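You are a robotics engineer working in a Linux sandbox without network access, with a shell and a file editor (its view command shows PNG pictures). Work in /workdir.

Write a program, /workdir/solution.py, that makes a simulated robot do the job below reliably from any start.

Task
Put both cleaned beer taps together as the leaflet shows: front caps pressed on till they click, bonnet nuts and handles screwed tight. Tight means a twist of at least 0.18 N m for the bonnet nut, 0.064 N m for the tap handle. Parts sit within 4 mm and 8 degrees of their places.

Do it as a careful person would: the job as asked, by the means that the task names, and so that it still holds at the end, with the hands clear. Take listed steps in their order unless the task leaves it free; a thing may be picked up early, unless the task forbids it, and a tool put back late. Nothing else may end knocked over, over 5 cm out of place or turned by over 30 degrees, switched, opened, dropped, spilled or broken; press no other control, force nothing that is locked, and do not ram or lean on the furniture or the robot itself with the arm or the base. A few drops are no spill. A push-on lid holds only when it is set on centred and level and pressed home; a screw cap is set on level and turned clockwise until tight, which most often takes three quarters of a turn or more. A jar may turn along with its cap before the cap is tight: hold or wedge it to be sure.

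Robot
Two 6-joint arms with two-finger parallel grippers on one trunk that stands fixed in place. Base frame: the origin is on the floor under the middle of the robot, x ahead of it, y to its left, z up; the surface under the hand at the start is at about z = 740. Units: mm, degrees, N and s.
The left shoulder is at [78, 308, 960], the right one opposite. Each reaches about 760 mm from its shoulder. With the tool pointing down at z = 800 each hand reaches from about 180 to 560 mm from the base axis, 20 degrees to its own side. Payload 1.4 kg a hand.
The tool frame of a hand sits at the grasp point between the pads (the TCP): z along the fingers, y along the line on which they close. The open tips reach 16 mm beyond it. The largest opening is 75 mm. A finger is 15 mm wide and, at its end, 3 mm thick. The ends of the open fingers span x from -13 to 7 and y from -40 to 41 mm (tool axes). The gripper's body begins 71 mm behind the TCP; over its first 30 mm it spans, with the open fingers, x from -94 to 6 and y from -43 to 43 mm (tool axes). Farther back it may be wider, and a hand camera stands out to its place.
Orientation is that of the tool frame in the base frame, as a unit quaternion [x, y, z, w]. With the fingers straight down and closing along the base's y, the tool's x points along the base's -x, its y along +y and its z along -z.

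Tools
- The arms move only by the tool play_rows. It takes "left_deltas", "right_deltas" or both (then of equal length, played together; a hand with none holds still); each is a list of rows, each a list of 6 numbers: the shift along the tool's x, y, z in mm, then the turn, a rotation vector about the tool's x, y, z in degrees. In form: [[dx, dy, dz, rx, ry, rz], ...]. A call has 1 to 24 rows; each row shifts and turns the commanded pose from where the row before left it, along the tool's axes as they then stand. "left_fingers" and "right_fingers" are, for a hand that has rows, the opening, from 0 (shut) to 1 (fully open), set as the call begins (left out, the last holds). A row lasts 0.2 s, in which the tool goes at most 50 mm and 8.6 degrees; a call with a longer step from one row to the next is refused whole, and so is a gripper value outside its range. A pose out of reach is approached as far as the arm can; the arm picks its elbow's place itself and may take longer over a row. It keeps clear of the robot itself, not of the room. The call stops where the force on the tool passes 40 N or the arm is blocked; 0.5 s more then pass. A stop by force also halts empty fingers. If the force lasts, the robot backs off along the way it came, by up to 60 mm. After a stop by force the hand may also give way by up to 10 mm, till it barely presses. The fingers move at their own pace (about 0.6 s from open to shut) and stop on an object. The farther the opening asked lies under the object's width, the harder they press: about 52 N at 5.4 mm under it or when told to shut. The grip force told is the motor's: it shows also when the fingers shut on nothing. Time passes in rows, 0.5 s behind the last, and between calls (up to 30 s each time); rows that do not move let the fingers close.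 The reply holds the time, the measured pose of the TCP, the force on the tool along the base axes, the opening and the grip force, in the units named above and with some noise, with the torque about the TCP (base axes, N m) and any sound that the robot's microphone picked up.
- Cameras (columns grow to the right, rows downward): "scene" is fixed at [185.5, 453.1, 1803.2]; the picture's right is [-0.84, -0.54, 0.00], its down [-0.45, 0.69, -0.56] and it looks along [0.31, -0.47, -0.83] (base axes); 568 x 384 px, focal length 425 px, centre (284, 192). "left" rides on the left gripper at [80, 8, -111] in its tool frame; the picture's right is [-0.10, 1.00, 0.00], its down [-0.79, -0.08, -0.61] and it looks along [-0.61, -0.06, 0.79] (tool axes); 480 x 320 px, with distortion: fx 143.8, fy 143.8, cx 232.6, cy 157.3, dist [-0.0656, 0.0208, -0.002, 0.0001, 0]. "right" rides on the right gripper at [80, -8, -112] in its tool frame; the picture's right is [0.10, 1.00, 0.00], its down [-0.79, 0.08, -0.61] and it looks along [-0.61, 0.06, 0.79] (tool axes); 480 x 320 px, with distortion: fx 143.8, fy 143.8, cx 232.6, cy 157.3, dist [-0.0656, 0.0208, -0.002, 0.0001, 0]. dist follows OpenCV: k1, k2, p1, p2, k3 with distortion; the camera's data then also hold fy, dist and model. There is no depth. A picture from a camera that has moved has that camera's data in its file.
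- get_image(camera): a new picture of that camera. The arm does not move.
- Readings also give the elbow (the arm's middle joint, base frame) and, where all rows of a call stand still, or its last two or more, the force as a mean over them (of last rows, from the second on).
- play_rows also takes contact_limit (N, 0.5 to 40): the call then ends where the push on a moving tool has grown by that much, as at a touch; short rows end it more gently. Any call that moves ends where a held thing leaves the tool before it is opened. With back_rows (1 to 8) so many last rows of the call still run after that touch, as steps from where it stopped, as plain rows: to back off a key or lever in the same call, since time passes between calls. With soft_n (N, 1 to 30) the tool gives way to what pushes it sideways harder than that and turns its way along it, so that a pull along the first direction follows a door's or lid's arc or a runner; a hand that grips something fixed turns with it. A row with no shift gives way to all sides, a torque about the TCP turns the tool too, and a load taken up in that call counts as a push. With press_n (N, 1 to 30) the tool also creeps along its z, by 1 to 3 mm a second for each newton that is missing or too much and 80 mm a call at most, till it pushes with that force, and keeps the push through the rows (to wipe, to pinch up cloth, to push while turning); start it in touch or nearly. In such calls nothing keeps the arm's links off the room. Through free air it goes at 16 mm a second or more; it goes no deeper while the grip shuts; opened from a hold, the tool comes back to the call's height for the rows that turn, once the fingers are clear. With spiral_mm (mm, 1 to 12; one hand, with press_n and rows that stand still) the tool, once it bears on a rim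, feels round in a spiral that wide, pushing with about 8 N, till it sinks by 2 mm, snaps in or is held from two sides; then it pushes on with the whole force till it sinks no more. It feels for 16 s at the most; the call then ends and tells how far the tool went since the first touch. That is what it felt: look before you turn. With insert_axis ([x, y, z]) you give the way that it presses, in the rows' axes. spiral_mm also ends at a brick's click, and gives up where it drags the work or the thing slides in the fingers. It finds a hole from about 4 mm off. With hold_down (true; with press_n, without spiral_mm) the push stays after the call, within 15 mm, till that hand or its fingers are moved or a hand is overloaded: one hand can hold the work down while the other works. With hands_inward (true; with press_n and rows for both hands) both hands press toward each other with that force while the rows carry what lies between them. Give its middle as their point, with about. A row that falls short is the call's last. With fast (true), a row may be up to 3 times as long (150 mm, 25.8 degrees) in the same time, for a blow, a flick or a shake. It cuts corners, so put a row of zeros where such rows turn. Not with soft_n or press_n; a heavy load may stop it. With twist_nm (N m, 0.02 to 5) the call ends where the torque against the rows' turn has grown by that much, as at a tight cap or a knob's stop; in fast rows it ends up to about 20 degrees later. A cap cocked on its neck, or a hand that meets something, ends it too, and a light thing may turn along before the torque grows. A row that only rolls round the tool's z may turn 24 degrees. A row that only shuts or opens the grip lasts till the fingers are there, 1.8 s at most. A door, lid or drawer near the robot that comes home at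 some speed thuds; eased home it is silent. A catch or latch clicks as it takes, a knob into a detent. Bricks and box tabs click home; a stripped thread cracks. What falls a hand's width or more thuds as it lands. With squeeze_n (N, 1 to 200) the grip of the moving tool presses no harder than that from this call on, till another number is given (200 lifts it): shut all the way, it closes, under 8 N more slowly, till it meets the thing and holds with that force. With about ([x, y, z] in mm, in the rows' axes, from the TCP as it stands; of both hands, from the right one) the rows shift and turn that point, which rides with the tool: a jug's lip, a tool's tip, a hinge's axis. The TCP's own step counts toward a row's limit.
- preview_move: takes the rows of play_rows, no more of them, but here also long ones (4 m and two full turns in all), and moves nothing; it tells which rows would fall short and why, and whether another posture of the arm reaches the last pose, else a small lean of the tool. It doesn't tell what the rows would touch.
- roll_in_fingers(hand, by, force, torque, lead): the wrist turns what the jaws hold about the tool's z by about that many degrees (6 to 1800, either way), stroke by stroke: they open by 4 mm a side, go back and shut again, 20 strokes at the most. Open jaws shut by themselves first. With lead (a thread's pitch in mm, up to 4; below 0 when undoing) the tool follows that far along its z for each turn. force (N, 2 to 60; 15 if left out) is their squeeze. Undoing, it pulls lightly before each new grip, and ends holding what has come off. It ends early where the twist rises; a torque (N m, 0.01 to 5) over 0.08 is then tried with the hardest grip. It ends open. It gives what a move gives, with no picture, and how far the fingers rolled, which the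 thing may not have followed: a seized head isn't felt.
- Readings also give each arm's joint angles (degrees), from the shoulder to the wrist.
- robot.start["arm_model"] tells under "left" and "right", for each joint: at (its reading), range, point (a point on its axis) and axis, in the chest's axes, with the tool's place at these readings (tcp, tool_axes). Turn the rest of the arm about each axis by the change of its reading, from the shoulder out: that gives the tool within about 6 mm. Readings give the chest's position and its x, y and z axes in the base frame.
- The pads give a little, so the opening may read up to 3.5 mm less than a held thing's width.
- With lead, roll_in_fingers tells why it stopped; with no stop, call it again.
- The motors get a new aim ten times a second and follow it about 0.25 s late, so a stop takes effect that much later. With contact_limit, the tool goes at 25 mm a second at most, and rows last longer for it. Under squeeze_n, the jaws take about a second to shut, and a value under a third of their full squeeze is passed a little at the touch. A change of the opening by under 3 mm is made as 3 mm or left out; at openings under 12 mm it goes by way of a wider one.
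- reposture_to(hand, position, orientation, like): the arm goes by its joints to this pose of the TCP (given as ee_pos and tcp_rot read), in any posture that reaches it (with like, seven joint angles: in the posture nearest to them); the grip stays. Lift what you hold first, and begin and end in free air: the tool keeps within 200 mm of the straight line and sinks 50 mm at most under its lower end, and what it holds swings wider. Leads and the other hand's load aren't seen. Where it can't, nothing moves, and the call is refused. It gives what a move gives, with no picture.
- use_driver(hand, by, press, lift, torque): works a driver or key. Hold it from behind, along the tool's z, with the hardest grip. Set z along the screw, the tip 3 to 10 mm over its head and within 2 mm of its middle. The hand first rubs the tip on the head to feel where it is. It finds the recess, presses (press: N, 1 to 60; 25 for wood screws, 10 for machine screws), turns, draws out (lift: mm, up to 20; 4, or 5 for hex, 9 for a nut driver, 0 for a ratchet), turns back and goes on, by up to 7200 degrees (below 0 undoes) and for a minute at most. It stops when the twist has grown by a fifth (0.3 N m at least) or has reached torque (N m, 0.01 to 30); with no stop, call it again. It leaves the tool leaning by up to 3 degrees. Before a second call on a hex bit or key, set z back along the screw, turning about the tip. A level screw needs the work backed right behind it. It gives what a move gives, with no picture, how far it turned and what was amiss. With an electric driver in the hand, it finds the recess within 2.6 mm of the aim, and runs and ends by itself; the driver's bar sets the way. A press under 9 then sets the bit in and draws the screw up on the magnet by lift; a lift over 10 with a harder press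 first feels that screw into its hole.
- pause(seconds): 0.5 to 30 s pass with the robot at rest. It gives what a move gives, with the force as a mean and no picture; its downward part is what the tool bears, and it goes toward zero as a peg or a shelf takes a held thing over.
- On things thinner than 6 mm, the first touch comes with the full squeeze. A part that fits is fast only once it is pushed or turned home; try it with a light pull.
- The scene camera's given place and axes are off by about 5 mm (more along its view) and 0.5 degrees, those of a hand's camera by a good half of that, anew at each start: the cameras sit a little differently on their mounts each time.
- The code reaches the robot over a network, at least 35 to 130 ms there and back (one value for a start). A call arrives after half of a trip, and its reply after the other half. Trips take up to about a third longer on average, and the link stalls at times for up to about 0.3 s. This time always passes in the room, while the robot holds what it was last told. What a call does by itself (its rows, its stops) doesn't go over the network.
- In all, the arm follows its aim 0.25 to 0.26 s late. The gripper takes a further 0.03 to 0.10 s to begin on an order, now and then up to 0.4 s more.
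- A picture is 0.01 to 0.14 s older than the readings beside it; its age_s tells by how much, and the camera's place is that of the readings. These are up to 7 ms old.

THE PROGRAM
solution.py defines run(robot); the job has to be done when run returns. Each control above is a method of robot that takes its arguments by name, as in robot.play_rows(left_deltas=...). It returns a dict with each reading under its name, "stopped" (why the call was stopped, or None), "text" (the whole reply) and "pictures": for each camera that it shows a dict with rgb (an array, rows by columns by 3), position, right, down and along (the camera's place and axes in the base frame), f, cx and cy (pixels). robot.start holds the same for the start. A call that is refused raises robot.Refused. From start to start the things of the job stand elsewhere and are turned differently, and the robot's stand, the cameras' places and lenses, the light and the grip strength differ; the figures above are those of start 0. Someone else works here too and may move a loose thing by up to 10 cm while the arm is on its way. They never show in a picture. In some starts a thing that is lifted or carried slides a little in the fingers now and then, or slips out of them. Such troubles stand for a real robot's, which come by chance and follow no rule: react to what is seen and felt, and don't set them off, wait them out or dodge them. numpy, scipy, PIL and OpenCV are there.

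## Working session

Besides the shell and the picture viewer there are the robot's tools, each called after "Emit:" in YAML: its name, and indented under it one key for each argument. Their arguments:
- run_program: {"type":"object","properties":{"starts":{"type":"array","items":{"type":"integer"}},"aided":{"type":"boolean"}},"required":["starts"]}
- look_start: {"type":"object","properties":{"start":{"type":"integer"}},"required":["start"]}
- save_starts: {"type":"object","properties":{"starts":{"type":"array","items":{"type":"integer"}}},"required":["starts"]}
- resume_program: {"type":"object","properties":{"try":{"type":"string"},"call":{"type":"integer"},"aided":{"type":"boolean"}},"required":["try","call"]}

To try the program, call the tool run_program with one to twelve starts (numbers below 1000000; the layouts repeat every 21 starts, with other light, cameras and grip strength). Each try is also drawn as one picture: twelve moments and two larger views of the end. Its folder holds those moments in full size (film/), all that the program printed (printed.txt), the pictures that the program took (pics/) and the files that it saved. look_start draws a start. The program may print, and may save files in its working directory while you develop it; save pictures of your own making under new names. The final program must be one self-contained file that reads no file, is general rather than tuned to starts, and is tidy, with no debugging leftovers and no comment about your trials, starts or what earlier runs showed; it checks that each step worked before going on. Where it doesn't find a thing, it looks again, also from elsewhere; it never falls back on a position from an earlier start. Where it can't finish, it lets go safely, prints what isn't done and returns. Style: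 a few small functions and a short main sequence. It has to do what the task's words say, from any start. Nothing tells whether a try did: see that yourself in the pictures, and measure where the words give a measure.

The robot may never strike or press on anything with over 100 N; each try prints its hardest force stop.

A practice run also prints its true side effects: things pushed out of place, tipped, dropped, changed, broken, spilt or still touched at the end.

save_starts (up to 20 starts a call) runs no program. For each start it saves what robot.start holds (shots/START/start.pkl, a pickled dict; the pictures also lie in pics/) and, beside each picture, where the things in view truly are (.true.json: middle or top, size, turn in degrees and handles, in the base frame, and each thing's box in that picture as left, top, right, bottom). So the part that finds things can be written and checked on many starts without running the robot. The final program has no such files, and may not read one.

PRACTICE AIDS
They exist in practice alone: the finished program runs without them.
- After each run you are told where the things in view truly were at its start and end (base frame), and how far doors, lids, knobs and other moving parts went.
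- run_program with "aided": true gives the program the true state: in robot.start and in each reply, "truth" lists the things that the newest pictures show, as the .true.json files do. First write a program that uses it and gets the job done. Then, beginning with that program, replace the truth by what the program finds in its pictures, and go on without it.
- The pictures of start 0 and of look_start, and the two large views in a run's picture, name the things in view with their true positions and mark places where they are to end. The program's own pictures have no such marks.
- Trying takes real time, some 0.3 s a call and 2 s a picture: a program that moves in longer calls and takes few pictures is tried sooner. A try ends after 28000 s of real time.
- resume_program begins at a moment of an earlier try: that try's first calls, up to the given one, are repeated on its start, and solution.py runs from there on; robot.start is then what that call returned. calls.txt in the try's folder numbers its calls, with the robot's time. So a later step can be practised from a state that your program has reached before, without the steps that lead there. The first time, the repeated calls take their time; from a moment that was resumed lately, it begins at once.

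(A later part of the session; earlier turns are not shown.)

View /workdir/pics/a.png

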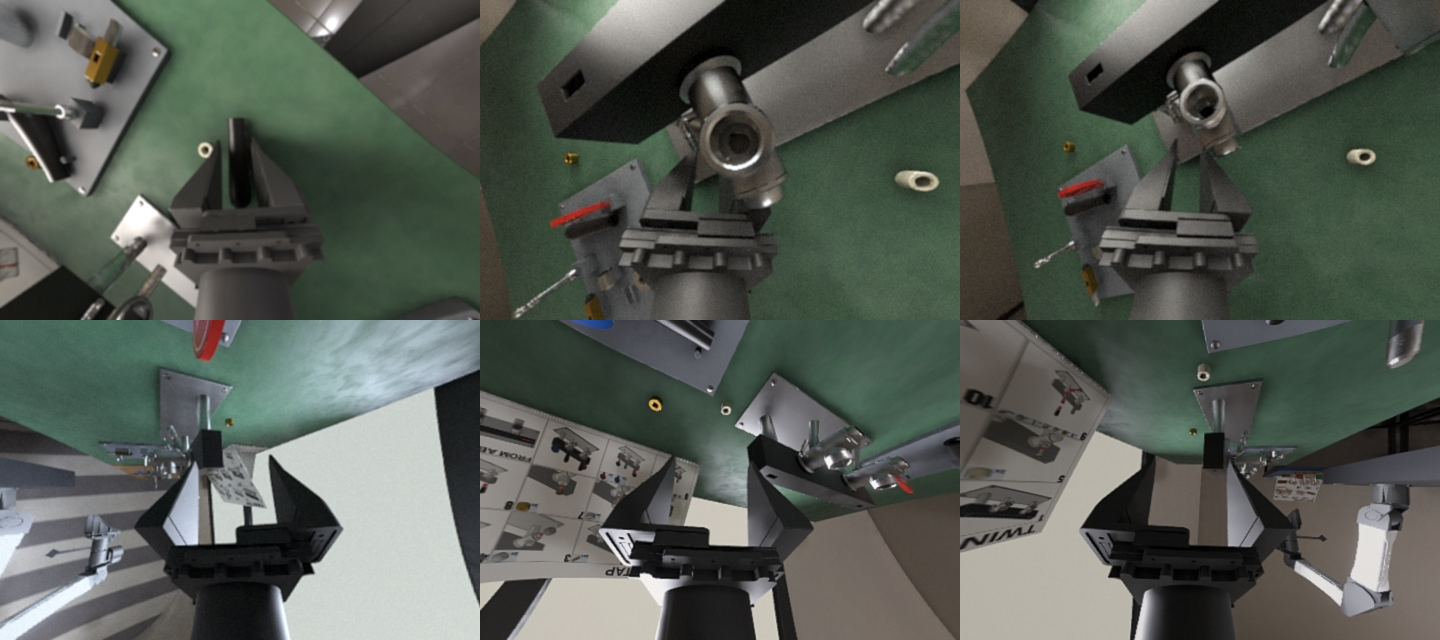

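```bash
cd /workdir; wc -l src/*.py; cat mk.sh; cat src/base.py src/vision.py
```

```text
   126 src/aid.py
    37 src/aid5.py
   145 src/arm.py
   142 src/arm0.py
    98 src/base.py
   152 src/bench.py
    28 src/e1.py
    30 src/e10.py
    19 src/e11.py
    31 src/e12.py
    37 src/e2.py
    47 src/e3.py
    46 src/e4.py
    32 src/e5.py
    34 src/e6.py
    28 src/e7.py
    39 src/e8.py
    35 src/e9.py
   183 src/find.py
   296 src/job.py
   103 src/job0.py
    11 src/m0.py
   113 src/models.py
   149 src/move.py
   173 src/plan.py
    19 src/rec.py
     2 src/st.py
   210 src/vision.py
  2365 total
#!/bin/sh
cd /workdir/src; for f in base vision models arm move find bench plan job "$@"; do cat $f.py; done > ../solution.py; cd ..; python3 -c "import ast;ast.parse(open('solution.py').read())" && wc -l solution.py
import collections
import contextlib
import copy
import functools
import itertools

import cv2
import numpy as np
from scipy.linalg import block_diag
from scipy.ndimage import gaussian_filter1d
from scipy.spatial import ConvexHull
from scipy.spatial.distance import cdist
from scipy.spatial.transform import Rotation

# ---------------------------------------------------------------- geometry

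X, Y, Z = np.eye(3)
RANDOM = np.random.default_rng(0)


def vec(*v):
    return np.array(v, float)


def norm(v):
    return np.sqrt(np.einsum("...i,...i", v, v))


def unit(v):
    return v / np.maximum(norm(v), 1e-12)[..., None]


def turn(rotvec):
    """Rotation matrix of a rotation vector in degrees."""
    return cv2.Rodrigues(np.radians(np.asarray(rotvec, float)))[0]


def turn_of(R):
    return Rotation.from_matrix(R).as_rotvec(degrees=True)


def frame(p=(0, 0, 0), R=np.eye(3)):
    T = np.eye(4)
    T[:3, :3], T[:3, 3] = R, p
    return T


def spin(rotvec):
    return frame(R=turn(rotvec))


inv = np.linalg.inv


def apply(T, points):
    return np.asarray(points, float) @ T[:3, :3].T + T[:3, 3]


def local(T, points):
    """The points in the frame T."""
    return (points - T[:3, 3]) @ T[:3, :3]


def shifted(T, by):
    T = T.copy()
    T[..., :3, 3] += by
    return T


def nudged(T, step, pivot=None):
    """T turned by step[3:] about the pivot (else its own origin) and shifted by step[:3], along the outer axes."""
    pivot = T[:3, 3] if pivot is None else pivot
    R = turn(step[3:])
    return frame(pivot + R @ (T[:3, 3] - pivot) + step[:3], R @ T[:3, :3])


def step_to(A, B):
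    """The step for which nudged(A, step) is B."""
    return np.r_[B[:3, 3] - A[:3, 3], turn_of(B[:3, :3] @ A[:3, :3].T)]


def pace(poses, speed):
    """Places on a way through the poses (1.5 is midway between the second and third), at most speed apart, eased."""
    steps = [step_to(A, B) for A, B in zip(poses, poses[1:])]
    ends = np.cumsum([0] + [max(norm(s[:3]), norm(s[3:]) * 5.5, .01) for s in steps])
    eased = np.sin(np.linspace(-np.pi / 2, np.pi / 2, int(ends[-1] / speed * 1.5) + 3)[1:]) / 2 + .5
    return np.interp(eased * ends[-1], ends, range(len(ends)))


def between(keys, places):
    return np.transpose([np.interp(places, range(len(keys)), column) for column in np.transpose(keys)])


def tool(p, yaw=0, pitch=0):
    """Tool pose whose z leans by pitch from straight down toward the heading yaw."""
    return frame(p, turn(Z * yaw) @ turn(-Y * pitch) @ np.diag([-1., 1, -1]))


# ---------------------------------------------------------------- shapes, and matching them to pictures

ANY, NOT_GREEN, BRIGHT, DARK = vec(0, 0, 0), vec(1.5, -3, 1.5), vec(.4, .2, .4), vec(-.3, -.4, -.3)


def edge(a, b, n1=X, n2=-X, cue=ANY, trust=1.):
    """Marks along the edge from a to b between faces with the normals n1 and n2; without those, a bare line."""
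    a, b = np.array(a, float), np.array(b, float)
    n = int(norm(b - a) / 1.2) + 1
    return np.c_[a + (b - a) * (np.arange(n)[:, None] + .5) / n, np.tile(np.r_[(b - a) / n, n1, n2, cue, trust], (n, 1))]


class Solid:
    """Convex solid. cue: colour weights that are higher inside its outline than outside; trust: weight of its edges."""

    def __init__(self, corners, cue=ANY, trust=1.):
        self.corners, self.cue, self.trust = np.array(corners, float), cue, trust
        hull = ConvexHull(self.corners)
        self.planes = np.unique(hull.equations.round(5), axis=0)
        marks = []
        for i, j in zip(*np.nonzero(hull.neighbors > np.arange(len(hull.neighbors))[:, None])):
            a, b = hull.points[np.delete(hull.simplices[i], j)]
            n1, n2 = hull.equations[[i, hull.neighbors[i, j]], :3]
            if n1 @ n2 < .9999:
                marks.append(edge(a, b, n1, n2, cue, trust))
        self.marks = np.vstack(marks)


def box(x, y, z, *look):
    return Solid(list(itertools.product(x, y, z)), *look)


def rod(a, b, radii, *look, sides=20):
    """Cylinder or cone from a to b."""
    a, b = np.array(a, float), np.array(b, float)
    u, v = np.linalg.svd([b - a])[2][1:]
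    ring = np.array([u * np.cos(t) + v * np.sin(t) for t in np.arange(sides) * 2 * np.pi / sides])
    radii = np.broadcast_to(radii, 2)
    return Solid(np.vstack([a + radii[0] * ring, b + radii[1] * ring]), *look)


class Shape:
    """Rigid set of solids and bare lines."""

    def __init__(self, solids, lines=()):
        self.solids = solids
        self.marks = np.vstack([np.zeros((0, 16))] + [s.marks for s in solids if s.trust] + list(lines))
        self.balls = np.reshape([np.r_[s.corners.mean(0), norm(s.corners - s.corners.mean(0)).max()] for s in solids], (-1, 4))

    def hides(self, eye, points, margin):
        """Which points lie behind a solid grown by margin."""
        hidden = np.zeros(len(points), bool)
        rays, centres = unit(points - eye), self.balls[:, :3] - eye
        near = (centres ** 2).sum(1) - np.maximum(rays @ centres.T, 0) ** 2 < (self.balls[:, 3] + 2 * abs(margin)) ** 2
        for i in np.flatnonzero(near.any(0)):
            planes, chosen = self.solids[i].planes, near[:, i]
            a = (planes[:, :3] @ eye + planes[:, 3] - margin)[:, None]
            b = planes[:, :3] @ points[chosen].T + planes[:, 3:] - margin
            t = a / (a - b + 1e-9)
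            enter = np.where(a > 0, np.where(b < 0, t, 2), 0).max(0)
            hidden[chosen] |= enter < np.where((a < 0) & (b > 0), t, 1).min(0)
        return hidden

    def gaps(self, points, most):
        """Distance of each point from the solids, told up to most."""
        gaps = np.full(len(points), float(most))
        near = cdist(self.balls[:, :3], points) < self.balls[:, 3:] + most
        for i in np.flatnonzero(near.any(1)):
            planes, chosen = self.solids[i].planes, near[i]
            gaps[chosen] = np.minimum(gaps[chosen], (planes[:, :3] @ points[chosen].T + planes[:, 3:]).max(0))
        return gaps


class Picture:
    """A picture with its camera's pose; screens lists the (shape, pose, margin) that block parts of the view."""

    def __init__(self, shot):
        self.rgb = shot["rgb"].astype(np.float32)
        self.pose = frame(shot["position"], Rotation.from_matrix(np.transpose([shot["right"], shot["down"], shot["along"]])).as_matrix())
        self.f, self.centre = shot["f"], vec(shot["cx"], shot["cy"])
        self.dist = np.array(shot.get("dist", np.zeros(5)), float)
        self.screens = []

    @property
    def eye(self):
        return self.pose[:3, 3]

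    def pixels(self, points):
        """Where the points show; far outside for those that the lens cannot see."""
        c = (points - self.eye) @ self.pose[:3, :3]
        depth = np.maximum(c[..., 2], np.hypot(c[..., 0], c[..., 1]) / 2.6)
        x, y = c[..., 0] / depth, c[..., 1] / depth
        k1, k2, p1, p2, k3 = self.dist
        r2 = x * x + y * y
        g = 1 + r2 * (k1 + r2 * (k2 + r2 * k3))
        return self.centre + self.f * np.stack([x * g + 2 * p1 * x * y + p2 * (r2 + 2 * x * x),
                                                y * g + p1 * (r2 + 2 * y * y) + 2 * p2 * x * y], -1)

    def inside(self, uv, border=3):
        return ((uv > border) & (uv < vec(*self.rgb.shape[1::-1]) - 1 - border)).all(-1)

    def screened(self, points):
        hidden = np.zeros(len(points), bool)
        for shape, pose, margin in self.screens:
            hidden |= shape.hides(local(pose, self.eye), local(pose, points), margin)
        return hidden

    def toward(self, point, radius):
        """The picture with only those screens that matter near this point."""
        view = copy.copy(self)
        view.screens = [(shape, pose, margin) for shape, pose, margin in self.screens
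                        if shape.hides(local(pose, self.eye), local(pose, [point]), radius)[0]]
        return view

    def colours(self, uv):
        flat = uv.reshape(len(uv), -1, 2).astype(np.float32)
        return cv2.remap(self.rgb, flat, None, cv2.INTER_CUBIC, borderMode=cv2.BORDER_REPLICATE).reshape(uv.shape[:-1] + (3,))

    def outline(self, shape, pose, most):
        """Visible edge points of a shape: places, pixels, outward normals in the picture, cues and trusts."""
        eye, m = local(pose, self.eye), shape.marks
        sight = unit(eye - m[:, :3])
        facing = np.c_[(sight * m[:, 6:9]).sum(1), (sight * m[:, 9:12]).sum(1)]
        rim = facing[:, 0] * facing[:, 1] < 0
        keep = rim | ((facing.min(1) > 0) & ((m[:, 6:9] * m[:, 9:12]).sum(1) < .8))
        m, rim = m[keep], rim[keep]
        points = apply(pose, m[:, :3])
        uv = self.pixels(points)
        along = self.pixels(apply(pose, m[:, :3] + m[:, 3:6] * .1)) - uv
        length = norm(along) * 10 * self.inside(uv)
        spacing = max(1.5, length.sum() / most)
        i = np.flatnonzero(np.diff(np.cumsum(length) // spacing, prepend=0))
        i = i[~(shape.hides(eye, m[i, :3], -.1) | self.screened(points[i]))]
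        normals = unit(along[i])[:, ::-1] * (1, -1)
        outward = self.pixels(apply(pose, m[i, :3] + .1 * (m[i, 6:9] + m[i, 9:12]))) - uv[i]
        normals *= np.where((outward * normals).sum(1) < 0, -1, 1)[:, None]
        return points[i], uv[i], normals, m[i, 12:15] * rim[i, None], m[i, 15] * np.where(rim[i], 1, .6) * spacing / 1.5

    def edges_across(self, uv, normals, cues, reach):
        """Offsets and strengths of the clearest edges on each normal."""
        s = np.arange(-reach - 2, reach + 2.01, .5)
        sideways = normals[:, None, None, ::-1] * (1, -1) * vec(-1, 0, 1)[:, None]
        strip = self.colours(uv[:, None, None] + s[:, None, None] * normals[:, None, None] + sideways)
        profile = strip.mean(2)
        slope = gaussian_filter1d(profile, 1.1, axis=1, order=1) * 2
        size = np.where(cues.any(1)[:, None], -(slope * cues[:, None]).sum(2), norm(slope) / 1.7)
        askew = (norm(strip[:, :, 2] - strip[:, :, 0]) / 2 / (norm(slope) + 3)) ** 2
        contrast = np.maximum(size - 1.5, 0) / (profile.mean(2) + 40)
        a, b, c = size[:, :-2], size[:, 1:-1], size[:, 2:]
        strength = (contrast / (contrast + .05) * np.exp(-askew / .3))[:, 1:-1] * ((b > a) & (b >= c))
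        offset = s[1:-1] + .25 * (a - c) / np.minimum(a - 2 * b + c, -1e-6)
        best = np.argsort(-strength, 1)[:, :2 + int(reach / 4)]
        return np.take_along_axis(offset, best, 1), np.take_along_axis(strength, best, 1)


def align(A, offsets, strengths, trust, seeds, widths):
    """Climbs from each seed x to where the shifts A x meet edges; gives the best x, its score and the edges' weights."""
    x = seeds
    squares = (A[:, :, None] * A[:, None]).reshape(len(A), -1)
    for width in widths:
        miss = offsets - (x @ A.T)[..., None]
        pull = strengths * np.exp(-.5 * np.minimum((miss / width) ** 2, 50))
        total = pull.sum(2) + .15
        weight = (1 - .15 / total) * trust
        score = np.log(total / .15) @ trust - (x ** 2).sum(1) / 2
        H = (weight @ squares).reshape(len(x), x.shape[1], -1) / width ** 2 + np.eye(x.shape[1])
        g = ((pull * miss).sum(2) / total * trust) @ A / width ** 2 - x
        x = x + np.linalg.solve(H, g[..., None])[..., 0]
    best = score.argmax()
    return x[best], score[best], weight[best]


class Match:
    """Pose of a shape from its edges in pictures. The columns of freedom are the steps by which it may be off."""

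    def __init__(self, pictures, shape, pose, freedom, pivot=None, most=700, limits=(24, 5, 1.5)):
        self.pose, self.step, self.support, self.seen, self.score = pose, np.zeros(6), 0, 0, 0
        self.information = np.zeros((6, 6))
        pivot = pose[:3, 3] if pivot is None else pivot
        x = np.zeros(freedom.shape[1])
        for limit in limits:
            views = [(p,) + p.outline(shape, self.pose, most / len(pictures) * (.6 if limit > 5 else 1)) for p in pictures]
            views = [v for v in views if len(v[1])]
            if not views:
                return
            J = np.vstack([self.shifts(p, points, uv, normals, pivot + self.step[:3]) for p, points, uv, normals, *_ in views])
            A = J @ freedom
            spread = np.percentile(norm(A), 80)
            reach = np.clip(np.ceil(3 * spread), 1.5, limit)
            offsets, strengths = map(np.vstack, zip(*[p.edges_across(uv, normals, cues, reach) for p, _, uv, normals, cues, _ in views]))
            trust = np.concatenate([v[-1] for v in views])
            self.seen = trust.sum()
            trust = trust * min(.5, 100 / trust.sum())
            seeds = x + RANDOM.normal(size=(1 + int(8 * reach) * (limit > 5), len(x))) * 1.2
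            seeds[0] = x
            widths = np.r_[np.geomspace(max(reach / 4, .6), .6, 8), .5, .5]
            x, self.score, weight = align(A, offsets + (A @ x)[:, None], strengths, trust, seeds, widths)
            self.step = freedom @ x
            self.pose = nudged(pose, self.step, pivot)
        self.information = J.T @ (J * weight[:, None]) / .5 ** 2
        self.support = weight.sum() / trust.sum()
        self.views, self.weight = views, weight / trust

    @staticmethod
    def shifts(picture, points, uv, normals, pivot):
        """How far each edge point moves along its normal for a unit step of the shape."""
        slope = ((picture.pixels(points + .05 * np.eye(3)[:, None]) - uv) * normals).sum(2).T / .05
        return np.c_[slope, np.radians(np.cross(points - pivot, slope))]
```

```bash
cd /workdir; cat src/models.py src/arm.py
```

```text
# ---------------------------------------------------------------- the station, the parts and the gripper
# The station's frame has its origin on the table, midway between the taps' necks; x points away from the robot.

LEFT, RIGHT = 1, -1
TAP_Y, BORE_Z, NECK_TOP, SPIGOT_X = 58, 100.5, 126.5, -29
BAR_TOP, SLOT_X, SLOT_Y = 128, 55.1, 112
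TRAY_Y, TRAY_TOP = 300, 10
UNSEEN = (ANY, 0)


def span(middle, half):
    return middle - half, middle + half


def station_side(side):
    y, tray = side * TAP_Y, side * TRAY_Y
    return [
        box((-175, 54.7), span(tray, 100), (1, TRAY_TOP), NOT_GREEN),
        box(span(-60, 11.9), span(tray + 60, 11.9), (9, 30.3), ANY, .7),
        box(span(12, 9.8), span(tray - 40, 14.8), (9, 28.3), ANY, .7),
        box((-144, -106.5), span(tray + 60, 3.5), (9, 21.5), ANY, .5),
        rod((12, tray + 60, 9), (12, tray + 60, 22), 3.5, *UNSEEN, sides=8),
        box(span(-123, 12), span(tray, 9), (9, 17), *UNSEEN),
        rod((55, side * 100, 5), (55, side * 100, 76), 9, ANY, .3),
        box(span(SLOT_X, 3.5), span(side * SLOT_Y, 7.7), (BAR_TOP - 1, BAR_TOP + .2)),
        rod((35.3, y, BORE_Z), (41, y, BORE_Z), 17.1, ANY, .5),
        rod((-21.3, y, BORE_Z), (36, y, BORE_Z), 13.9),
        rod((SPIGOT_X + 1, y, BORE_Z), (-20, y, BORE_Z), 9.7, ANY, .5),
        rod((SPIGOT_X, y, BORE_Z), (-27, y, BORE_Z), 8.2),
        rod((0, y, BORE_Z), (0, y, NECK_TOP), 12),
        rod((0, y, NECK_TOP - 1), (0, y, NECK_TOP + .2), 9, ANY, .5),
        rod((21.3, y, 90), (4.8, y, 46), 6, ANY, .5),
        box((15, 37), (y + side * 14, y + side * 32), (82, 105), *UNSEEN)]


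STATION = Shape([box((-8.6, 91.1), span(0, 140), (1.5, 5.5), ANY, .7), box((40.2, 70), span(0, 134.7), (74.8, BAR_TOP))]
                + station_side(LEFT) + station_side(RIGHT))


def turned(profile, *look):
    """Convex body of revolution about z, from pairs of a height and a radius."""
    rings = [rod(Z * a, Z * b, (r, s)).corners for (a, r), (b, s) in zip(profile, profile[1:])]
    return Solid(np.unique(np.vstack(rings).round(6), axis=0), *look)


def hole(at, radius):
    return rod(Z * at * .9, Z * (at + np.sign(at) * .2), radius, DARK)


class Kind:
    """A kind of part; it goes on along its -z. It lies at one of the tilts; a round one looks alike all round its z."""

    def __init__(self, name, solids, width, tilts, round=True):
        self.name, self.shape, self.width, self.tilts, self.round = name, Shape(solids), width, tilts, round
        self.like, self.corners = (self,), np.vstack([s.corners for s in solids])
        self.half = self.corners[:, 2].max().round()
        heights = np.linspace(-self.half + width / 4, self.half - width / 4, 5)
        self.balls = np.array([(0, 0, z, min(width * .6, 25)) for z in heights])


BRASS = vec(.9, .1, -1)
PISTON = Kind("piston", [box(span(0, 5.5), span(0, 5.5), (-26, 15), BRASS), rod(Z * 14, Z * 34, 3.5, ANY, .6),
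                         rod(Z * -25.9, Z * -34, (5.3, 1.5), ANY, .5), box((4, 5.7), span(0, 2.5), (-7.5, .5), DARK)], 11, [90], False)
CAP = Kind("front cap", [turned([(10, 11), (8, 13.2), (-10, 13.2)]), hole(-10, 10.3)], 26.5, [0, 90, 180])
LEVER = Kind("ball lever", [rod(Z * -6, Z * 34, 3.9), rod(Z * -34, Z * -16, 2.5, ANY, .5),
                            turned([(-11 - 8 * np.cos(a), 8 * np.sin(a)) for a in np.linspace(.35, 2.65, 7)])], 8, [84])
WASHER = Kind("ball washer", [rod(Z * -6, Z * 6, 8), hole(6, 4.4), hole(-6, 4.4)], 16, [0, 35, 90])
NUT = Kind("bonnet nut", [turned([(-11, 16.2), (8.5, 16.2), (11, 14)]), hole(11, 4.6), hole(-11, 12.3)], 32.5, [0, 90, 180])
COLLAR = Kind("brass collar", [rod(Z * -6, Z * 6, 10), hole(6, 4.6), hole(-6, 4.6)], 20, [0, 35, 90])
HANDLE = Kind("tap handle", [turned([(-47, 8), (28, 12.8), (38, 12.5), (44, 9.5), (47, 5)]), hole(-47, 4.3)], 20, [86.5])
BADGE = Kind("badge", [rod((-3, 0, 10.7), (3, 0, 10.7), 24.8, sides=32), box(span(0, 2.8), span(0, 7), (-35.5, -12))],
             49.6, [90], False)
RINGS = WASHER.like = COLLAR.like = WASHER, COLLAR
CUPS = NUT.like = CAP.like = NUT, CAP
KEYED = PISTON, LEVER, BADGE
AHEAD = spin(-Y * 90)

PAD = vec(1, 0, 9)
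FINGER = [(7, 16, 1.5), (-3.5, 16, 1.5), (7, -14, 6.3), (-29, -14, 3), (7, -54, 22.5), (-60, -54, 20)]


@functools.lru_cache(None)
def gripper(opening):
    """What the gripper hides from its own camera."""
    solids = [box((-96, 10), span(0, 46), (-92, -68), *UNSEEN), rod((-44, 0, -220), (-44, 0, -90), 31, *UNSEEN, sides=10),
              box((-96, 10), span(0, opening / 2 + 27), (-74, -52), *UNSEEN)]
    for side, piece in itertools.product((LEFT, RIGHT), (FINGER[:4], FINGER[2:])):
        solids.append(Solid([(x, side * (opening / 2 + y), z) for x, z, thick in piece for y in (0, thick)], *UNSEEN))
    return Shape(solids)


def gripper_edges(side):
    """The edges that the open gripper shows to its own camera; the right one mirrors the left."""
    both = [[(7.6, 36.4, 8.7), (7.6, 39.3, -43.3)], [(-8.9, 36.9, 8.7), (-40.9, 38.4, -29.3)],
            [(7.6, 38.7, 14.7), (7.6, 43.8, -13.7), (7.6, 60, -53), (7.6, 60.7, -61.3)]]
    lines = both + [np.multiply(line, (1, -1, 1)) for line in both] + [
        [(-38.5, 27.4, -86), (-38.5, 27.4, -108)], [(-35, -26.6, -86), (-35, -26.6, -108)],
        [(3, -56, -66.8), (-29, -56, -66.8)], [(7.1, -2, -74.7), (7.1, -22, -74.7)], [(7.1, 5, -64.6), (7.1, 26, -64.6)]]
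    return Shape([], [edge(*np.multiply(ends, (1, side, 1))) for line in lines for ends in zip(line, line[1:])])


@functools.lru_cache(None)
def hand_balls(side, opening):
    """Balls (x, y, z, radius) that cover the hand: fingers, slide, motor, and the camera on its rod."""
    finger = [(x, 1, 15, 1) for x in (6, 1.5, -2.5)] + [(x, 1.5, 8, 2) for x in (5, -1, -8)] + [(x, 2, 0, 3) for x in (4, -5, -14)]
    finger += [(x, 3, -10, 4) for x in (3, -10, -22)] + [(x, 4.5, -22, 6) for x in (2, -15, -31)]
    finger += [(x, 7, -37, 9) for x in (-1, -22, -42)] + [(x, 11, -57, 12) for x in range(-2, -90, -20)]
    balls = [(x, way * (opening / 2 + y), z, r) for x, y, z, r in finger for way in (1, -1)]
    balls += [(x, y, -80, 12) for x in range(-4, -90, -20) for y in (-33, -11, 11, 33) if x in (-4, -84) or abs(y) > 20]
    balls += [(-44, 0, z, 30) for z in range(-100, -190, -20)] + [(-44, 0, -220, 42)]
    return np.array(balls + [(x, side * 5, -120, 9) for x in range(-5, 70, 16)] + [(86, side * 8, -120, 17)], float)


# ---------------------------------------------------------------- the arms

JOINTS = [0, 1, 3, 4, 5, 6]


class Trouble(Exception):
    """A step did not go as planned."""


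def wrapped(angle):
    return (angle + 180) % 360 - 180


class Chain:
    """Kinematics of one arm as its motors see it, in the robot's base frame."""

    def __init__(self, start, name):
        model = start["arm_model"][name]
        chest = frame(start["chest position"], np.transpose(start["chest axes"]))
        self.at = np.array(model["at"])[JOINTS]
        self.limits = np.array(model["range"])[JOINTS].T
        self.points = apply(chest, model["point"])[JOINTS]
        self.axes = unit(np.array(model["axis"])[JOINTS] @ chest[:3, :3].T)
        self.tcp = chest @ frame(model["tcp"], Rotation.from_matrix(np.transpose(model["tool_axes"])).as_matrix())

    def links(self, q):
        """Tool pose, and the joints' points and axes."""
        T, points, axes = np.eye(4), [], []
        for point, axis, angle in zip(self.points, self.axes, q - self.at):
            points.append(apply(T, point))
            axes.append(T[:3, :3] @ axis)
            R = turn(axis * angle)
            T = T @ frame(point - R @ point, R)
        return T @ self.tcp, np.array(points), np.array(axes)

    def pose(self, q):
        return self.links(q)[0]

    def jacobian(self, q, at=(0, 0, 0)):
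        T, points, axes = self.links(q)
        return np.vstack([np.radians(np.cross(axes, apply(T, at) - points)).T, axes.T])

    def load(self, q):
        """Torque of the arm's own weight on each joint, N m."""
        T, p, axes = self.links(q)
        centres = np.array([p[0], (p[1] + p[2]) / 2, (p[2] + p[3]) / 2, (p[3] + p[4]) / 2, p[5], apply(T, (-42, 0, -100))])
        weights = np.triu(np.ones((6, 6))) * vec(0, 1.47, .98, .47, .4, .7) * 9.81e-3
        levers = weights @ centres - weights.sum(1)[:, None] * p
        return levers[:, 0] * axes[:, 1] - levers[:, 1] * axes[:, 0]

    def solve(self, T):
        """Joint angles for one or many tool poses, and the degrees left to the nearest limit."""
        p, axes = self.points, self.axes
        wrist = p[5] + axes[5] * (axes[5] @ (p[4] - p[5]))

        def in_plane(T):
            """The wrist's place and axes in the arm's upright plane, as complex numbers."""
            M = T @ inv(self.tcp)
            w, roll = M[..., :3, :3] @ wrist + M[..., :3, 3] - p[0], M[..., :3, :3] @ axes[5]
            out = unit(w * (1, 1, 0))
            flat = lambda v: (v * out).sum(-1) + 1j * v[..., 2]
            pitch = flat(roll) / abs(flat(roll))
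            swing = np.einsum("...i,...ij->...j", out * pitch.imag[..., None] - Z * pitch.real[..., None], M[..., :3, :3])
            return (flat, flat(w), pitch, np.arctan2(out[..., 1], out[..., 0]) * np.sign(axes[0, 2]),
                    -np.arcsin((roll * np.cross(Z, out)).sum(-1).clip(-1, 1)),
                    -np.arctan2(np.cross(axes[4], swing) @ axes[5], swing @ axes[4]))

        flat, w0, pitch0, *angles0 = in_plane(self.tcp)
        _, w, pitch, *angles = in_plane(T)
        upper, fore = flat(p[2] - p[1]), flat(p[3] - p[2])
        reach = w - (w0 - flat(p[3] - p[0])) * pitch / pitch0 - flat(p[1] - p[0])
        bend = np.arccos(np.clip((abs(reach) ** 2 - abs(upper) ** 2 - abs(fore) ** 2) / (2 * abs(upper * fore)), -1, 1))
        elbow = bend + np.angle(fore / upper)
        shoulder = -np.angle(reach / (upper + fore * np.exp(-1j * elbow)))
        base, swing, roll = (a - a0 for a, a0 in zip(angles, angles0))
        q = wrapped(self.at + np.degrees(np.stack([base, shoulder, elbow, -np.angle(pitch / pitch0) - shoulder - elbow, swing, roll], -1)))
        return q, np.minimum(np.minimum(q - self.limits[0], self.limits[1] - q).min(-1), (np.degrees(bend) - 12) / 2)


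class Calibration:
    """Kalman filter for where the tool and its camera truly are in the station's frame."""

    BASE, ZERO, BEND, MOUNT, WANDER = (slice(i, i + 6) for i in range(0, 30, 6))
    SPREAD = np.r_[15, 15, 5, .7, .7, 1.5, 1.5, 1.5, 1.5, 2.5, 2, 2, 0, .15, .25, .6, .4, .3,
                   2.5, 2, 3, .35, .35, .35, .8, .8, .8, .2, .2, .2]

    def __init__(self, chain, station, mount):
        self.chain, self.base, self.nominal_mount = chain, inv(station), mount
        self.x, self.P = np.zeros(30), np.diag(self.SPREAD ** 2)
        self.last, self.limits = chain.at, chain.limits.copy()
        self.limits[0, 2] = 8 + chain.solve(shifted(chain.tcp, X * 999))[0][2]  # the elbow stays a little bent

    def tool(self, q, x=None):
        x = self.x if x is None else x
        T = self.chain.pose(q + x[self.ZERO] + x[self.BEND] * self.chain.load(q))
        return nudged(self.base @ nudged(T, x[self.BASE], self.chain.points[0]), x[self.WANDER])

    def mount(self, x=None):
        return nudged(self.nominal_mount, (self.x if x is None else x)[self.MOUNT])

    def rough(self, T):
        """Joint angles and their margins for many poses at once."""
        q, margin = self.chain.solve(inv(nudged(np.eye(4), self.x[self.BASE], self.chain.points[0])) @ inv(self.base) @ T)
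        return q - self.x[self.ZERO], margin - 3

    def solve(self, T, within=2):
        """Joint angles that bring the tool this near to the pose, in mm and degrees."""
        q = self.rough(T)[0]
        for _ in range(3):
            aim = self.chain.pose(q)
            q = np.clip(q + self.chain.solve(aim @ inv(self.tool(q)) @ T)[0] - self.chain.solve(aim)[0], *self.limits)
        if abs(step_to(self.tool(q), T)).max() > within:
            raise Trouble("a pose is out of reach")
        return q

    def travel(self, q):
        """What the model leaves unexplained is forgotten as the arm moves on."""
        keep = np.ones(30)
        keep[self.WANDER] = .9 * np.exp(-norm(q - self.last) / 30)
        self.x, self.last = self.x * keep, q
        self.P = self.P * np.outer(keep, keep) + np.diag(self.SPREAD ** 2 * (1 - keep ** 2))

    def sight(self, picture, shape, camera, x, P):
        """The match of the shape in the picture, and the filter's state after it."""
        picture.pose = camera(x)
        H = np.array([step_to(picture.pose, camera(x + .01 * e)) * 100 for e in np.eye(30)]).T
        S = H @ P @ H.T
        match = Match([picture], shape, np.eye(4), np.linalg.cholesky(S) * 1.3, picture.eye)
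        gain, after = P @ H.T @ inv(S), inv(inv(S) + match.information)
        return match, x + gain @ step_to(picture.pose, inv(match.pose) @ picture.pose), P - gain @ (S - after) @ gain.T

    def learn(self, picture, shape, camera, searches=0):
        """Learns from a shape in whose frame the camera stands at camera(x); searches more widely if it fits badly."""
        best = self.sight(picture, shape, camera, self.x, self.P)
        doubt, good = np.r_[self.SPREAD[self.BASE] * .7, np.zeros(24)], max(.54, best[0].support + .07)
        for _ in range(searches):
            if best[0].support < .54 and best[0].seen > 200:
                other = self.sight(picture, shape, camera, RANDOM.normal(self.x, doubt), self.P + np.diag(doubt ** 2))
                best = other if other[0].support > good else best
        self.support = best[0].support
        if self.support > .4:
            _, self.x, self.P = best
        return self.support > .4
```

```bash
cd /workdir; cat src/move.py src/find.py
```

```text
class Arm:
    """Moves one arm to true poses in the station's frame, in spite of the friction in its soft joints."""

    SAG = vec(0, .15, .35, -.15, 0, 0)
    KNEE = vec(.13, .1, .16, .2, .08, .14)
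    GAIN = vec(.92, .95, .98, .86, .73, .89)
    SCATTER = vec(.07, .13, .17, .12, .07, .07)
    STIFFNESS = np.radians(vec(80, 80, 80, 10, 10, 10))

    def __init__(self, robot, side, station):
        self.robot, self.side, self.name = robot, side, "left" if side == LEFT else "right"
        self.chain = Chain(robot.start, self.name)
        self.read(robot.start)
        self.command, self.calls, self.held, self.exit, self.snapped = None, 0, None, None, False
        self.home, self.aside = tool((-230, side * 400, 220), 0, 30), tool((-290, side * 510, 260), side * 30, 10)
        picture = Picture(robot.start["pictures"][self.name])
        self.model = Calibration(self.chain, station, inv(self.chain.pose(self.q)) @ picture.pose)
        self.model.learn(picture, gripper_edges(side), self.model.mount)

    def read(self, reply):
        told = frame(reply[self.name + "_ee_pos"], Rotation.from_quat(reply[self.name + "_tcp_rot"]).as_matrix())
        q = np.array(reply[self.name + "_joint angles"])[JOINTS]
        J = self.chain.jacobian(q)
        self.q = q + np.linalg.solve(J.T @ J + np.eye(6), J.T @ step_to(self.chain.pose(q), told))
        self.reply, self.width = reply, reply[self.name + "_gripper_width"]

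    @property
    def pose(self):
        return self.model.tool(self.q)

    def picture(self, screens):
        """A new picture, placed by the station's edges in it; the calibration learns from it."""
        picture, model = Picture(self.robot.get_image(camera=self.name)["pictures"][self.name]), self.model
        model.travel(self.q)
        picture.screens = screens + [(gripper(round(self.width)), self.pose, 2)]
        picture.placed = model.learn(picture, STATION, lambda x: model.tool(self.q, x) @ model.mount(x), searches=4)
        picture.pose = self.pose @ model.mount()
        picture.screens = [(gripper(round(self.width)), self.pose, 1)]
        return picture

    def friction(self, q):
        """How far each joint's aim has to lead before the joint moves."""
        _, points, axes = self.chain.links(q)
        out = (points[2:4] - points[1]) @ np.cross(axes[1], Z)
        return vec(.42, np.clip(.51 + .00176 * out.sum(), .6, 1.8), .98, .98, .75, .78)

    def call(self, control, **arguments):
        try:
            self.read(getattr(self.robot, control)(**arguments))
        except self.robot.Refused as refusal:
            raise Trouble(refusal)
        self.snapped |= "snap" in self.reply["text"]
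        return self.reply["stopped"]

    def reposture(self, q):
        """Goes by the joints; after this the commanded pose is known exactly."""
        T = self.chain.pose(np.clip(q - self.SAG, *self.chain.limits))
        self.call("reposture_to", hand=self.name, position=T[:3, 3].tolist(), like=np.insert(q, 2, 0).tolist(),
                  orientation=Rotation.from_matrix(T[:3, :3]).as_quat().tolist())
        self.command, self.calls = T, 0

    def rest(self):
        """Takes all strain off the joints."""
        self.reposture(self.q)

    def rows(self, rows, **options):
        stopped = self.call("play_rows", **{self.name + "_deltas": rows}, **options)
        self.calls += 1
        if stopped:
            self.rest()
            raise Trouble(stopped)

    def play(self, aims):
        rows = []
        for q in aims:
            step = step_to(self.command, self.chain.pose(np.clip(q - self.SAG, *self.chain.limits)))
            n = int(max(norm(step[:3]) / 48, norm(step[3:]) / 8.4)) + 1
            for _ in range(n):
                rows.append((step.reshape(2, 3) / n @ self.command[:3, :3]).ravel().tolist())
                self.command = nudged(self.command, step / n)
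        for i in range(0, len(rows), 24):
            self.rows(rows[i:i + 24])

    def fingers(self, opening, squeeze=200):
        self.rows([[0] * 6], squeeze_n=squeeze, **{self.name + "_fingers": min(opening / 75, 1)})

    def run(self, path, relax=True):
        """One set of joint angles for each row; every joint's aim leads by its friction."""
        if relax and self.calls > 12:
            self.rest()
        lead, aims = np.zeros(6), []
        for a, b in zip([self.q, *path], path):
            lead = np.clip(lead + (b - a) / .15, -1, 1)
            aims.append(b + lead * self.friction(b))
        self.play(aims + [aims[-1]] + [path[-1]] * relax)

    def follow(self, poses, relax=True, within=2):
        self.run([self.model.solve(T, within) for T in poses], relax)

    def line(self, goal, speed, within=2):
        start = self.pose
        self.follow([nudged(start, step_to(start, goal) * t) for t in pace([start, goal], speed)], within=within)

    def note_exit(self, direction, distance):
        """Notes how the hand is to leave the tight place it is in or goes into."""
        self.exit = direction, direction @ self.pose[:3, 3] + distance

    def withdraw(self):
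        if self.exit:
            (direction, level), self.exit = self.exit, None
            self.line(shifted(self.pose, direction * max(level - direction @ self.pose[:3, 3], 0)), 12, within=99)

    def bearing(self, q, force, at):
        """How far each joint's aim has to lead for the tool's point `at` to press with this force."""
        return np.degrees(force @ self.chain.jacobian(q, at)[:3]) / 1000 / self.STIFFNESS

    def pulse(self, dq, extra=0):
        """A small step of some joints while the others stick."""
        beyond = self.KNEE * np.log(np.expm1(np.clip(abs(dq) / self.GAIN / self.KNEE, .01, 200)))
        aim = self.q + np.sign(dq) * (self.friction(self.q) + beyond + extra)
        self.play([aim, aim, self.q + dq * .8])

    def best_step(self, error, tolerance, at):
        """Joint step with the least expected error; joints that would only add scatter stay still."""
        J = np.array([step_to(self.pose @ frame(at), self.model.tool(self.q + .1 * e) @ frame(at)) * 10 for e in np.eye(6)]).T
        A, b = J / tolerance[:, None], error / tolerance
        gain = (A ** 2).sum(0)
        best = (b @ b, np.zeros(6))
        for used in map(np.array, list(itertools.product((False, True), repeat=6))[1:]):
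            dq, B = np.zeros(6), A[:, used]
            dq[used] = np.linalg.solve(B.T @ B + np.diag(.04 * gain[used]), B.T @ b)
            cost = ((b - A @ dq) ** 2).sum() + gain[used] @ (self.SCATTER ** 2 + .04 * dq ** 2)[used]
            best = min(best, (cost, dq), key=lambda c: c[0])
        return best[1]

    def settle(self, goal, tolerance, at=PAD, lean=1.2):
        """Pulses until the tool's point `at` is within the tolerance along each axis."""
        tolerance, extra = np.r_[np.broadcast_to(tolerance, 3), [lean] * 3], np.zeros((2, 6))
        for _ in range(8):
            error = step_to(self.pose @ frame(at), goal @ frame(at))
            dq = self.best_step(error, tolerance, at) * (abs(error) > tolerance).any()
            if not dq.any():
                return
            before, way = self.q, (dq > 0).astype(int)
            self.pulse(dq, extra[way, range(6)])
            extra[way, range(6)] += np.clip(.6 * (dq - self.q + before) * np.sign(dq), -.3, .3)
            extra = extra.clip(-.9, .9)


# ---------------------------------------------------------------- finding the station and the loose parts

TABLE_Z = 740
CELL = 2


def grid(x, y):
    return np.stack(np.meshgrid(np.arange(*x, CELL), np.arange(*y, CELL), 0., indexing="ij"), -1)[:, :, 0]


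GRID = grid((-256, 280), (-580, 580))


def ground(points):
    """Height of the table, the tray or the plate under each point."""
    x, y = points[..., 0], abs(points[..., 1])
    return TRAY_TOP * ((abs(x + 60) < 115) & (abs(y - TRAY_Y) < 100)) + 5.5 * ((abs(x - 41.2) < 50) & (y < 140))


def disc(radius):
    return cv2.getStructuringElement(cv2.MORPH_ELLIPSE, (radius // CELL * 2 + 1,) * 2)


def log_colours(picture, points):
    return np.log(picture.colours(picture.pixels(points)).clip(0) + 15)


def find_station(picture):
    """The station's pose in the robot's frame, from the gaps that its trays and plate leave in the green mat."""
    area, near = grid((50, 950), (-850, 750)) + Z * (TABLE_Z + 8), grid((-240, 140), (-480, 480))
    colours = log_colours(picture, area)
    green = (colours[..., 1] - np.maximum(colours[..., 0], colours[..., 2])).clip(0, .17)
    green = (green - cv2.blur(green, (45, 45))) * picture.inside(picture.pixels(area))
    best = (0, None)
    for yaw in range(-16, 17, 4):
        mat = np.float32(ground(near @ turn(Z * yaw)) == 0)
        _, score, _, (j, i) = cv2.minMaxLoc(cv2.matchTemplate(green, mat - cv2.blur(mat, (45, 45)), cv2.TM_CCORR))
        best = max(best, (score, frame(area[i, j] - near[0, 0] - Z * 8, turn(Z * yaw))), key=lambda b: b[0])
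    pose = Match([picture], STATION, best[1], np.diag([6, 6, 1, .3, .3, 1.5])).pose
    return frame((*pose[:2, 3], TABLE_Z), turn(Z * turn_of(pose[:3, :3])))


class Part:
    def __init__(self, kind, pose, support=1., evidence=0.):
        self.kind, self.pose, self.support, self.evidence = kind, pose, support, evidence
        self.in_hand, self.gripped, self.misses = None, None, 0
        self.fitted, self.sure = False, self.in_holder

    @property
    def place(self):
        return self.pose[:3, 3]

    @property
    def in_holder(self):
        return self.kind.half > 20 and self.place[2] - ground(self.place) > 15

    def overlaps(self, other):
        return any(a.kind.shape.gaps(local(a.pose, [b.place]), 50)[0] < b.kind.balls[0, 3] / 2 for a, b in ((self, other), (other, self)))


class Map:
    """The bench from above. walls: the distance of each cell from large things that stand on the mat."""

    def __init__(self, pictures):
        heights = ground(GRID)
        floor, mat = GRID + Z * heights[..., None], heights == 0
        surfaces = [cv2.erode(np.uint8(heights == h), disc(2)) for h in np.unique(heights)]
        self.layers, bare = [], ~mat
        for picture in pictures:
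            sight = unit(floor - picture.eye)
            seen = picture.inside(picture.pixels(floor)) & (sight[..., 2] < -.33)
            seen[seen] = ~picture.screened(floor[seen] + sight[seen] * 1.5 + Z * 2)
            colours = log_colours(picture, floor)
            light, hue = sum(self.contrast(colours, np.float32(seen * surface)) for surface in surfaces)
            weight = seen * sum(surfaces) * -sight[..., 2] ** 3 * (picture.f / norm(floor - picture.eye)) ** 2
            self.layers.append((np.float32(sight / sight[..., 2:])[..., 1::-1], np.float32(weight), light, hue))
            green = colours @ vec(-.5, 1, -.5)
            bare |= seen & (green > .42 * np.percentile(np.r_[green[seen & mat], .3], 70))
        large = cv2.morphologyEx(np.uint8(~bare & (GRID[..., 0] > 55)), cv2.MORPH_OPEN, disc(30))
        self.walls = cv2.distanceTransform(1 - large, cv2.DIST_L2, 5).clip(0, 200) * CELL

    @staticmethod
    def contrast(colours, mask):
        """How much each cell of a surface differs in light and in hue from the surface around it."""
        trust = mask
        for size in ((51, 51), (41, 41), (25, 25)):
            change = colours - cv2.blur(colours * trust[..., None], size) / (cv2.blur(trust, size)[..., None] + 1e-6)
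            light = change @ np.full(3, 1 / 3, np.float32)
            hue = norm(change - light[..., None])
            trust = mask / (1 + ((np.maximum(light, -.7 * light) ** 2 + 9 * hue ** 2) / .15 ** 2) ** 2)
        return mask * np.array([light, hue])

    def solid(self, height, dark):
        """How surely something fills each cell at this height; dark weighs what is darker than the ground."""
        cells, sums = np.float32((GRID - GRID[0, 0])[..., 1::-1]), 0
        for slope, weight, light, hue in self.layers:
            odd = np.maximum((1 - dark) * light, -dark * light) ** 2 + (4 * hue) ** 2
            sums = sums + cv2.remap(np.dstack([weight * np.log(.05 + odd / (odd + .05)), weight]),
                                    (cells - height * slope) / CELL, None, cv2.INTER_LINEAR)
        return np.exp((sums[..., 0] - .03) / (sums[..., 1] + .01))

    def blobs(self, kind, rests, height, dark):
        """The poses in which a part would fill a blob, the likeliest first."""
        solid, scores = self.solid(height, dark), []
        for rest in rests:
            inner = np.zeros((2 * int(kind.half / CELL) + 17,) * 2, np.float32)
            for piece in kind.shape.solids:
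                cells = apply(rest, piece.corners)[:, 1::-1] / CELL + len(inner) // 2
                cv2.fillConvexPoly(inner, cv2.convexHull(np.int32(cells * 16)), 1, shift=4)
            outer = cv2.dilate(inner, disc(8)) - inner
            scores.append(cv2.filter2D(solid, -1, inner / inner.sum() - outer / outer.sum()))
        scores = np.float32(scores) * (self.walls > 8)
        best = scores.max(0)
        peaks = np.argwhere((best == cv2.dilate(best, disc(14))) & (best > .08))
        return [resting(kind, rests[scores[:, i, j].argmax()], GRID[i, j]) for i, j in sorted(peaks, key=lambda p: -best[tuple(p)])]


def rests(kind, step):
    """The ways in which a part can lie, at headings a step apart."""
    return [spin(Z * yaw) @ spin(-Y * tilt) for tilt in kind.tilts
            for yaw in range(0, 1 if tilt % 180 == 0 else 180 if kind in RINGS and tilt == 90 else 360, step)]


def resting(kind, rest, place):
    return shifted(rest, vec(*place[:2], ground(place) - apply(rest, kind.corners)[:, 2].min()))


def locate(pictures, kind, pose, spread, **options):
    """The part of this kind that rests near this pose."""
    upright = abs(pose[2, 2]) > .995
    freedom = (1, 1, .2, .3, .3, .001 if kind.round else 1) if upright else (1, 1, .7, 1.5, 1.5, 4 if kind.half < 20 else 2)
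    match = Match(pictures, kind.shape, pose, np.diag(freedom) * spread, **options)
    return Part(kind, match.pose, match.support, (match.support - .22) * match.seen ** .5)


def identify(pictures, kind, pose):
    """The part that fits best where one like this seemed to be."""
    place = pose[:3, 3]
    if kind in RINGS + CUPS:
        guesses = [(k, resting(k, rest, place)) for k in kind.like for rest in rests(k, 30 if k is CAP else 45)]
    elif place[2] - ground(place) < 15:
        guesses = [(kind, nudged(pose, vec(*pose[:3, 2] * along, 0, 0, yaw))) for along in (-14, 0, 14) for yaw in (0, 180)]
    else:
        guesses = [(kind, nudged(pose, vec(0, 0, 0, 0, 0, yaw))) for yaw in ((0,) if kind.round else (-15, 0, 15))]
    pictures = [p for p in pictures if p.inside(p.pixels(place), 8) and not p.screened(place[None] + Z * 5)[0]]
    pictures = [p.toward(place, 15 + kind.half) for p in sorted(pictures, key=lambda p: norm(p.eye - place))[:4]]
    rough = [locate(pictures, *guess, 3 + kind.half / 20, most=240, limits=(16, 3)) for guess in guesses]
    fine = [locate(pictures, part.kind, part.pose, 1.5) for part in sorted(rough, key=lambda part: -part.evidence)[:3]]
    return max(fine, key=lambda part: part.evidence)


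def holders(side):
    """Where the parts stand that have a holder on the tray."""
    y = side * TRAY_Y
    return [(PISTON, frame((-130, y + 60, 27)) @ AHEAD), (LEVER, frame((-60, y + 60, 48))),
            (HANDLE, frame((12, y + 60, 57))), (BADGE, frame((12, y - 40, 47)))]


def find_parts(pictures, known):
    """The walls on the bench, and the known parts with those that the pictures show."""
    parts = list(known)

    def missing(kind):
        return max(2 * len(kind.like) - sum(part.kind in kind.like for part in parts), 0)

    def add(candidates):
        for part in sorted(candidates, key=lambda part: -part.evidence):
            if part.support > .3 and missing(part.kind) and not any(map(part.overlaps, parts)):
                parts.append(part)
                for picture in pictures:
                    picture.screens.append((part.kind.shape, part.pose, 1))

    add([identify(pictures, kind, pose) for kind, pose in holders(LEFT) + holders(RIGHT) if missing(kind)])
    bench_map, candidates = Map(pictures), []
    for kind, height, dark in ((COLLAR, 8, .1), (CAP, 21, 0), (HANDLE, 7, .7), (PISTON, 7, .1), (LEVER, 7, .1), (BADGE, 5, .3)):
        if missing(kind):
            poses = bench_map.blobs(kind, rests(kind, 15) if kind.half > 20 else [np.eye(4)], height, dark)
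            poses = [pose for pose in poses if not any(map(Part(kind, pose).overlaps, parts))]
            candidates += [identify(pictures, kind, pose) for pose in poses[:missing(kind) + 8]]
    add(candidates)
    return bench_map.walls, parts
```

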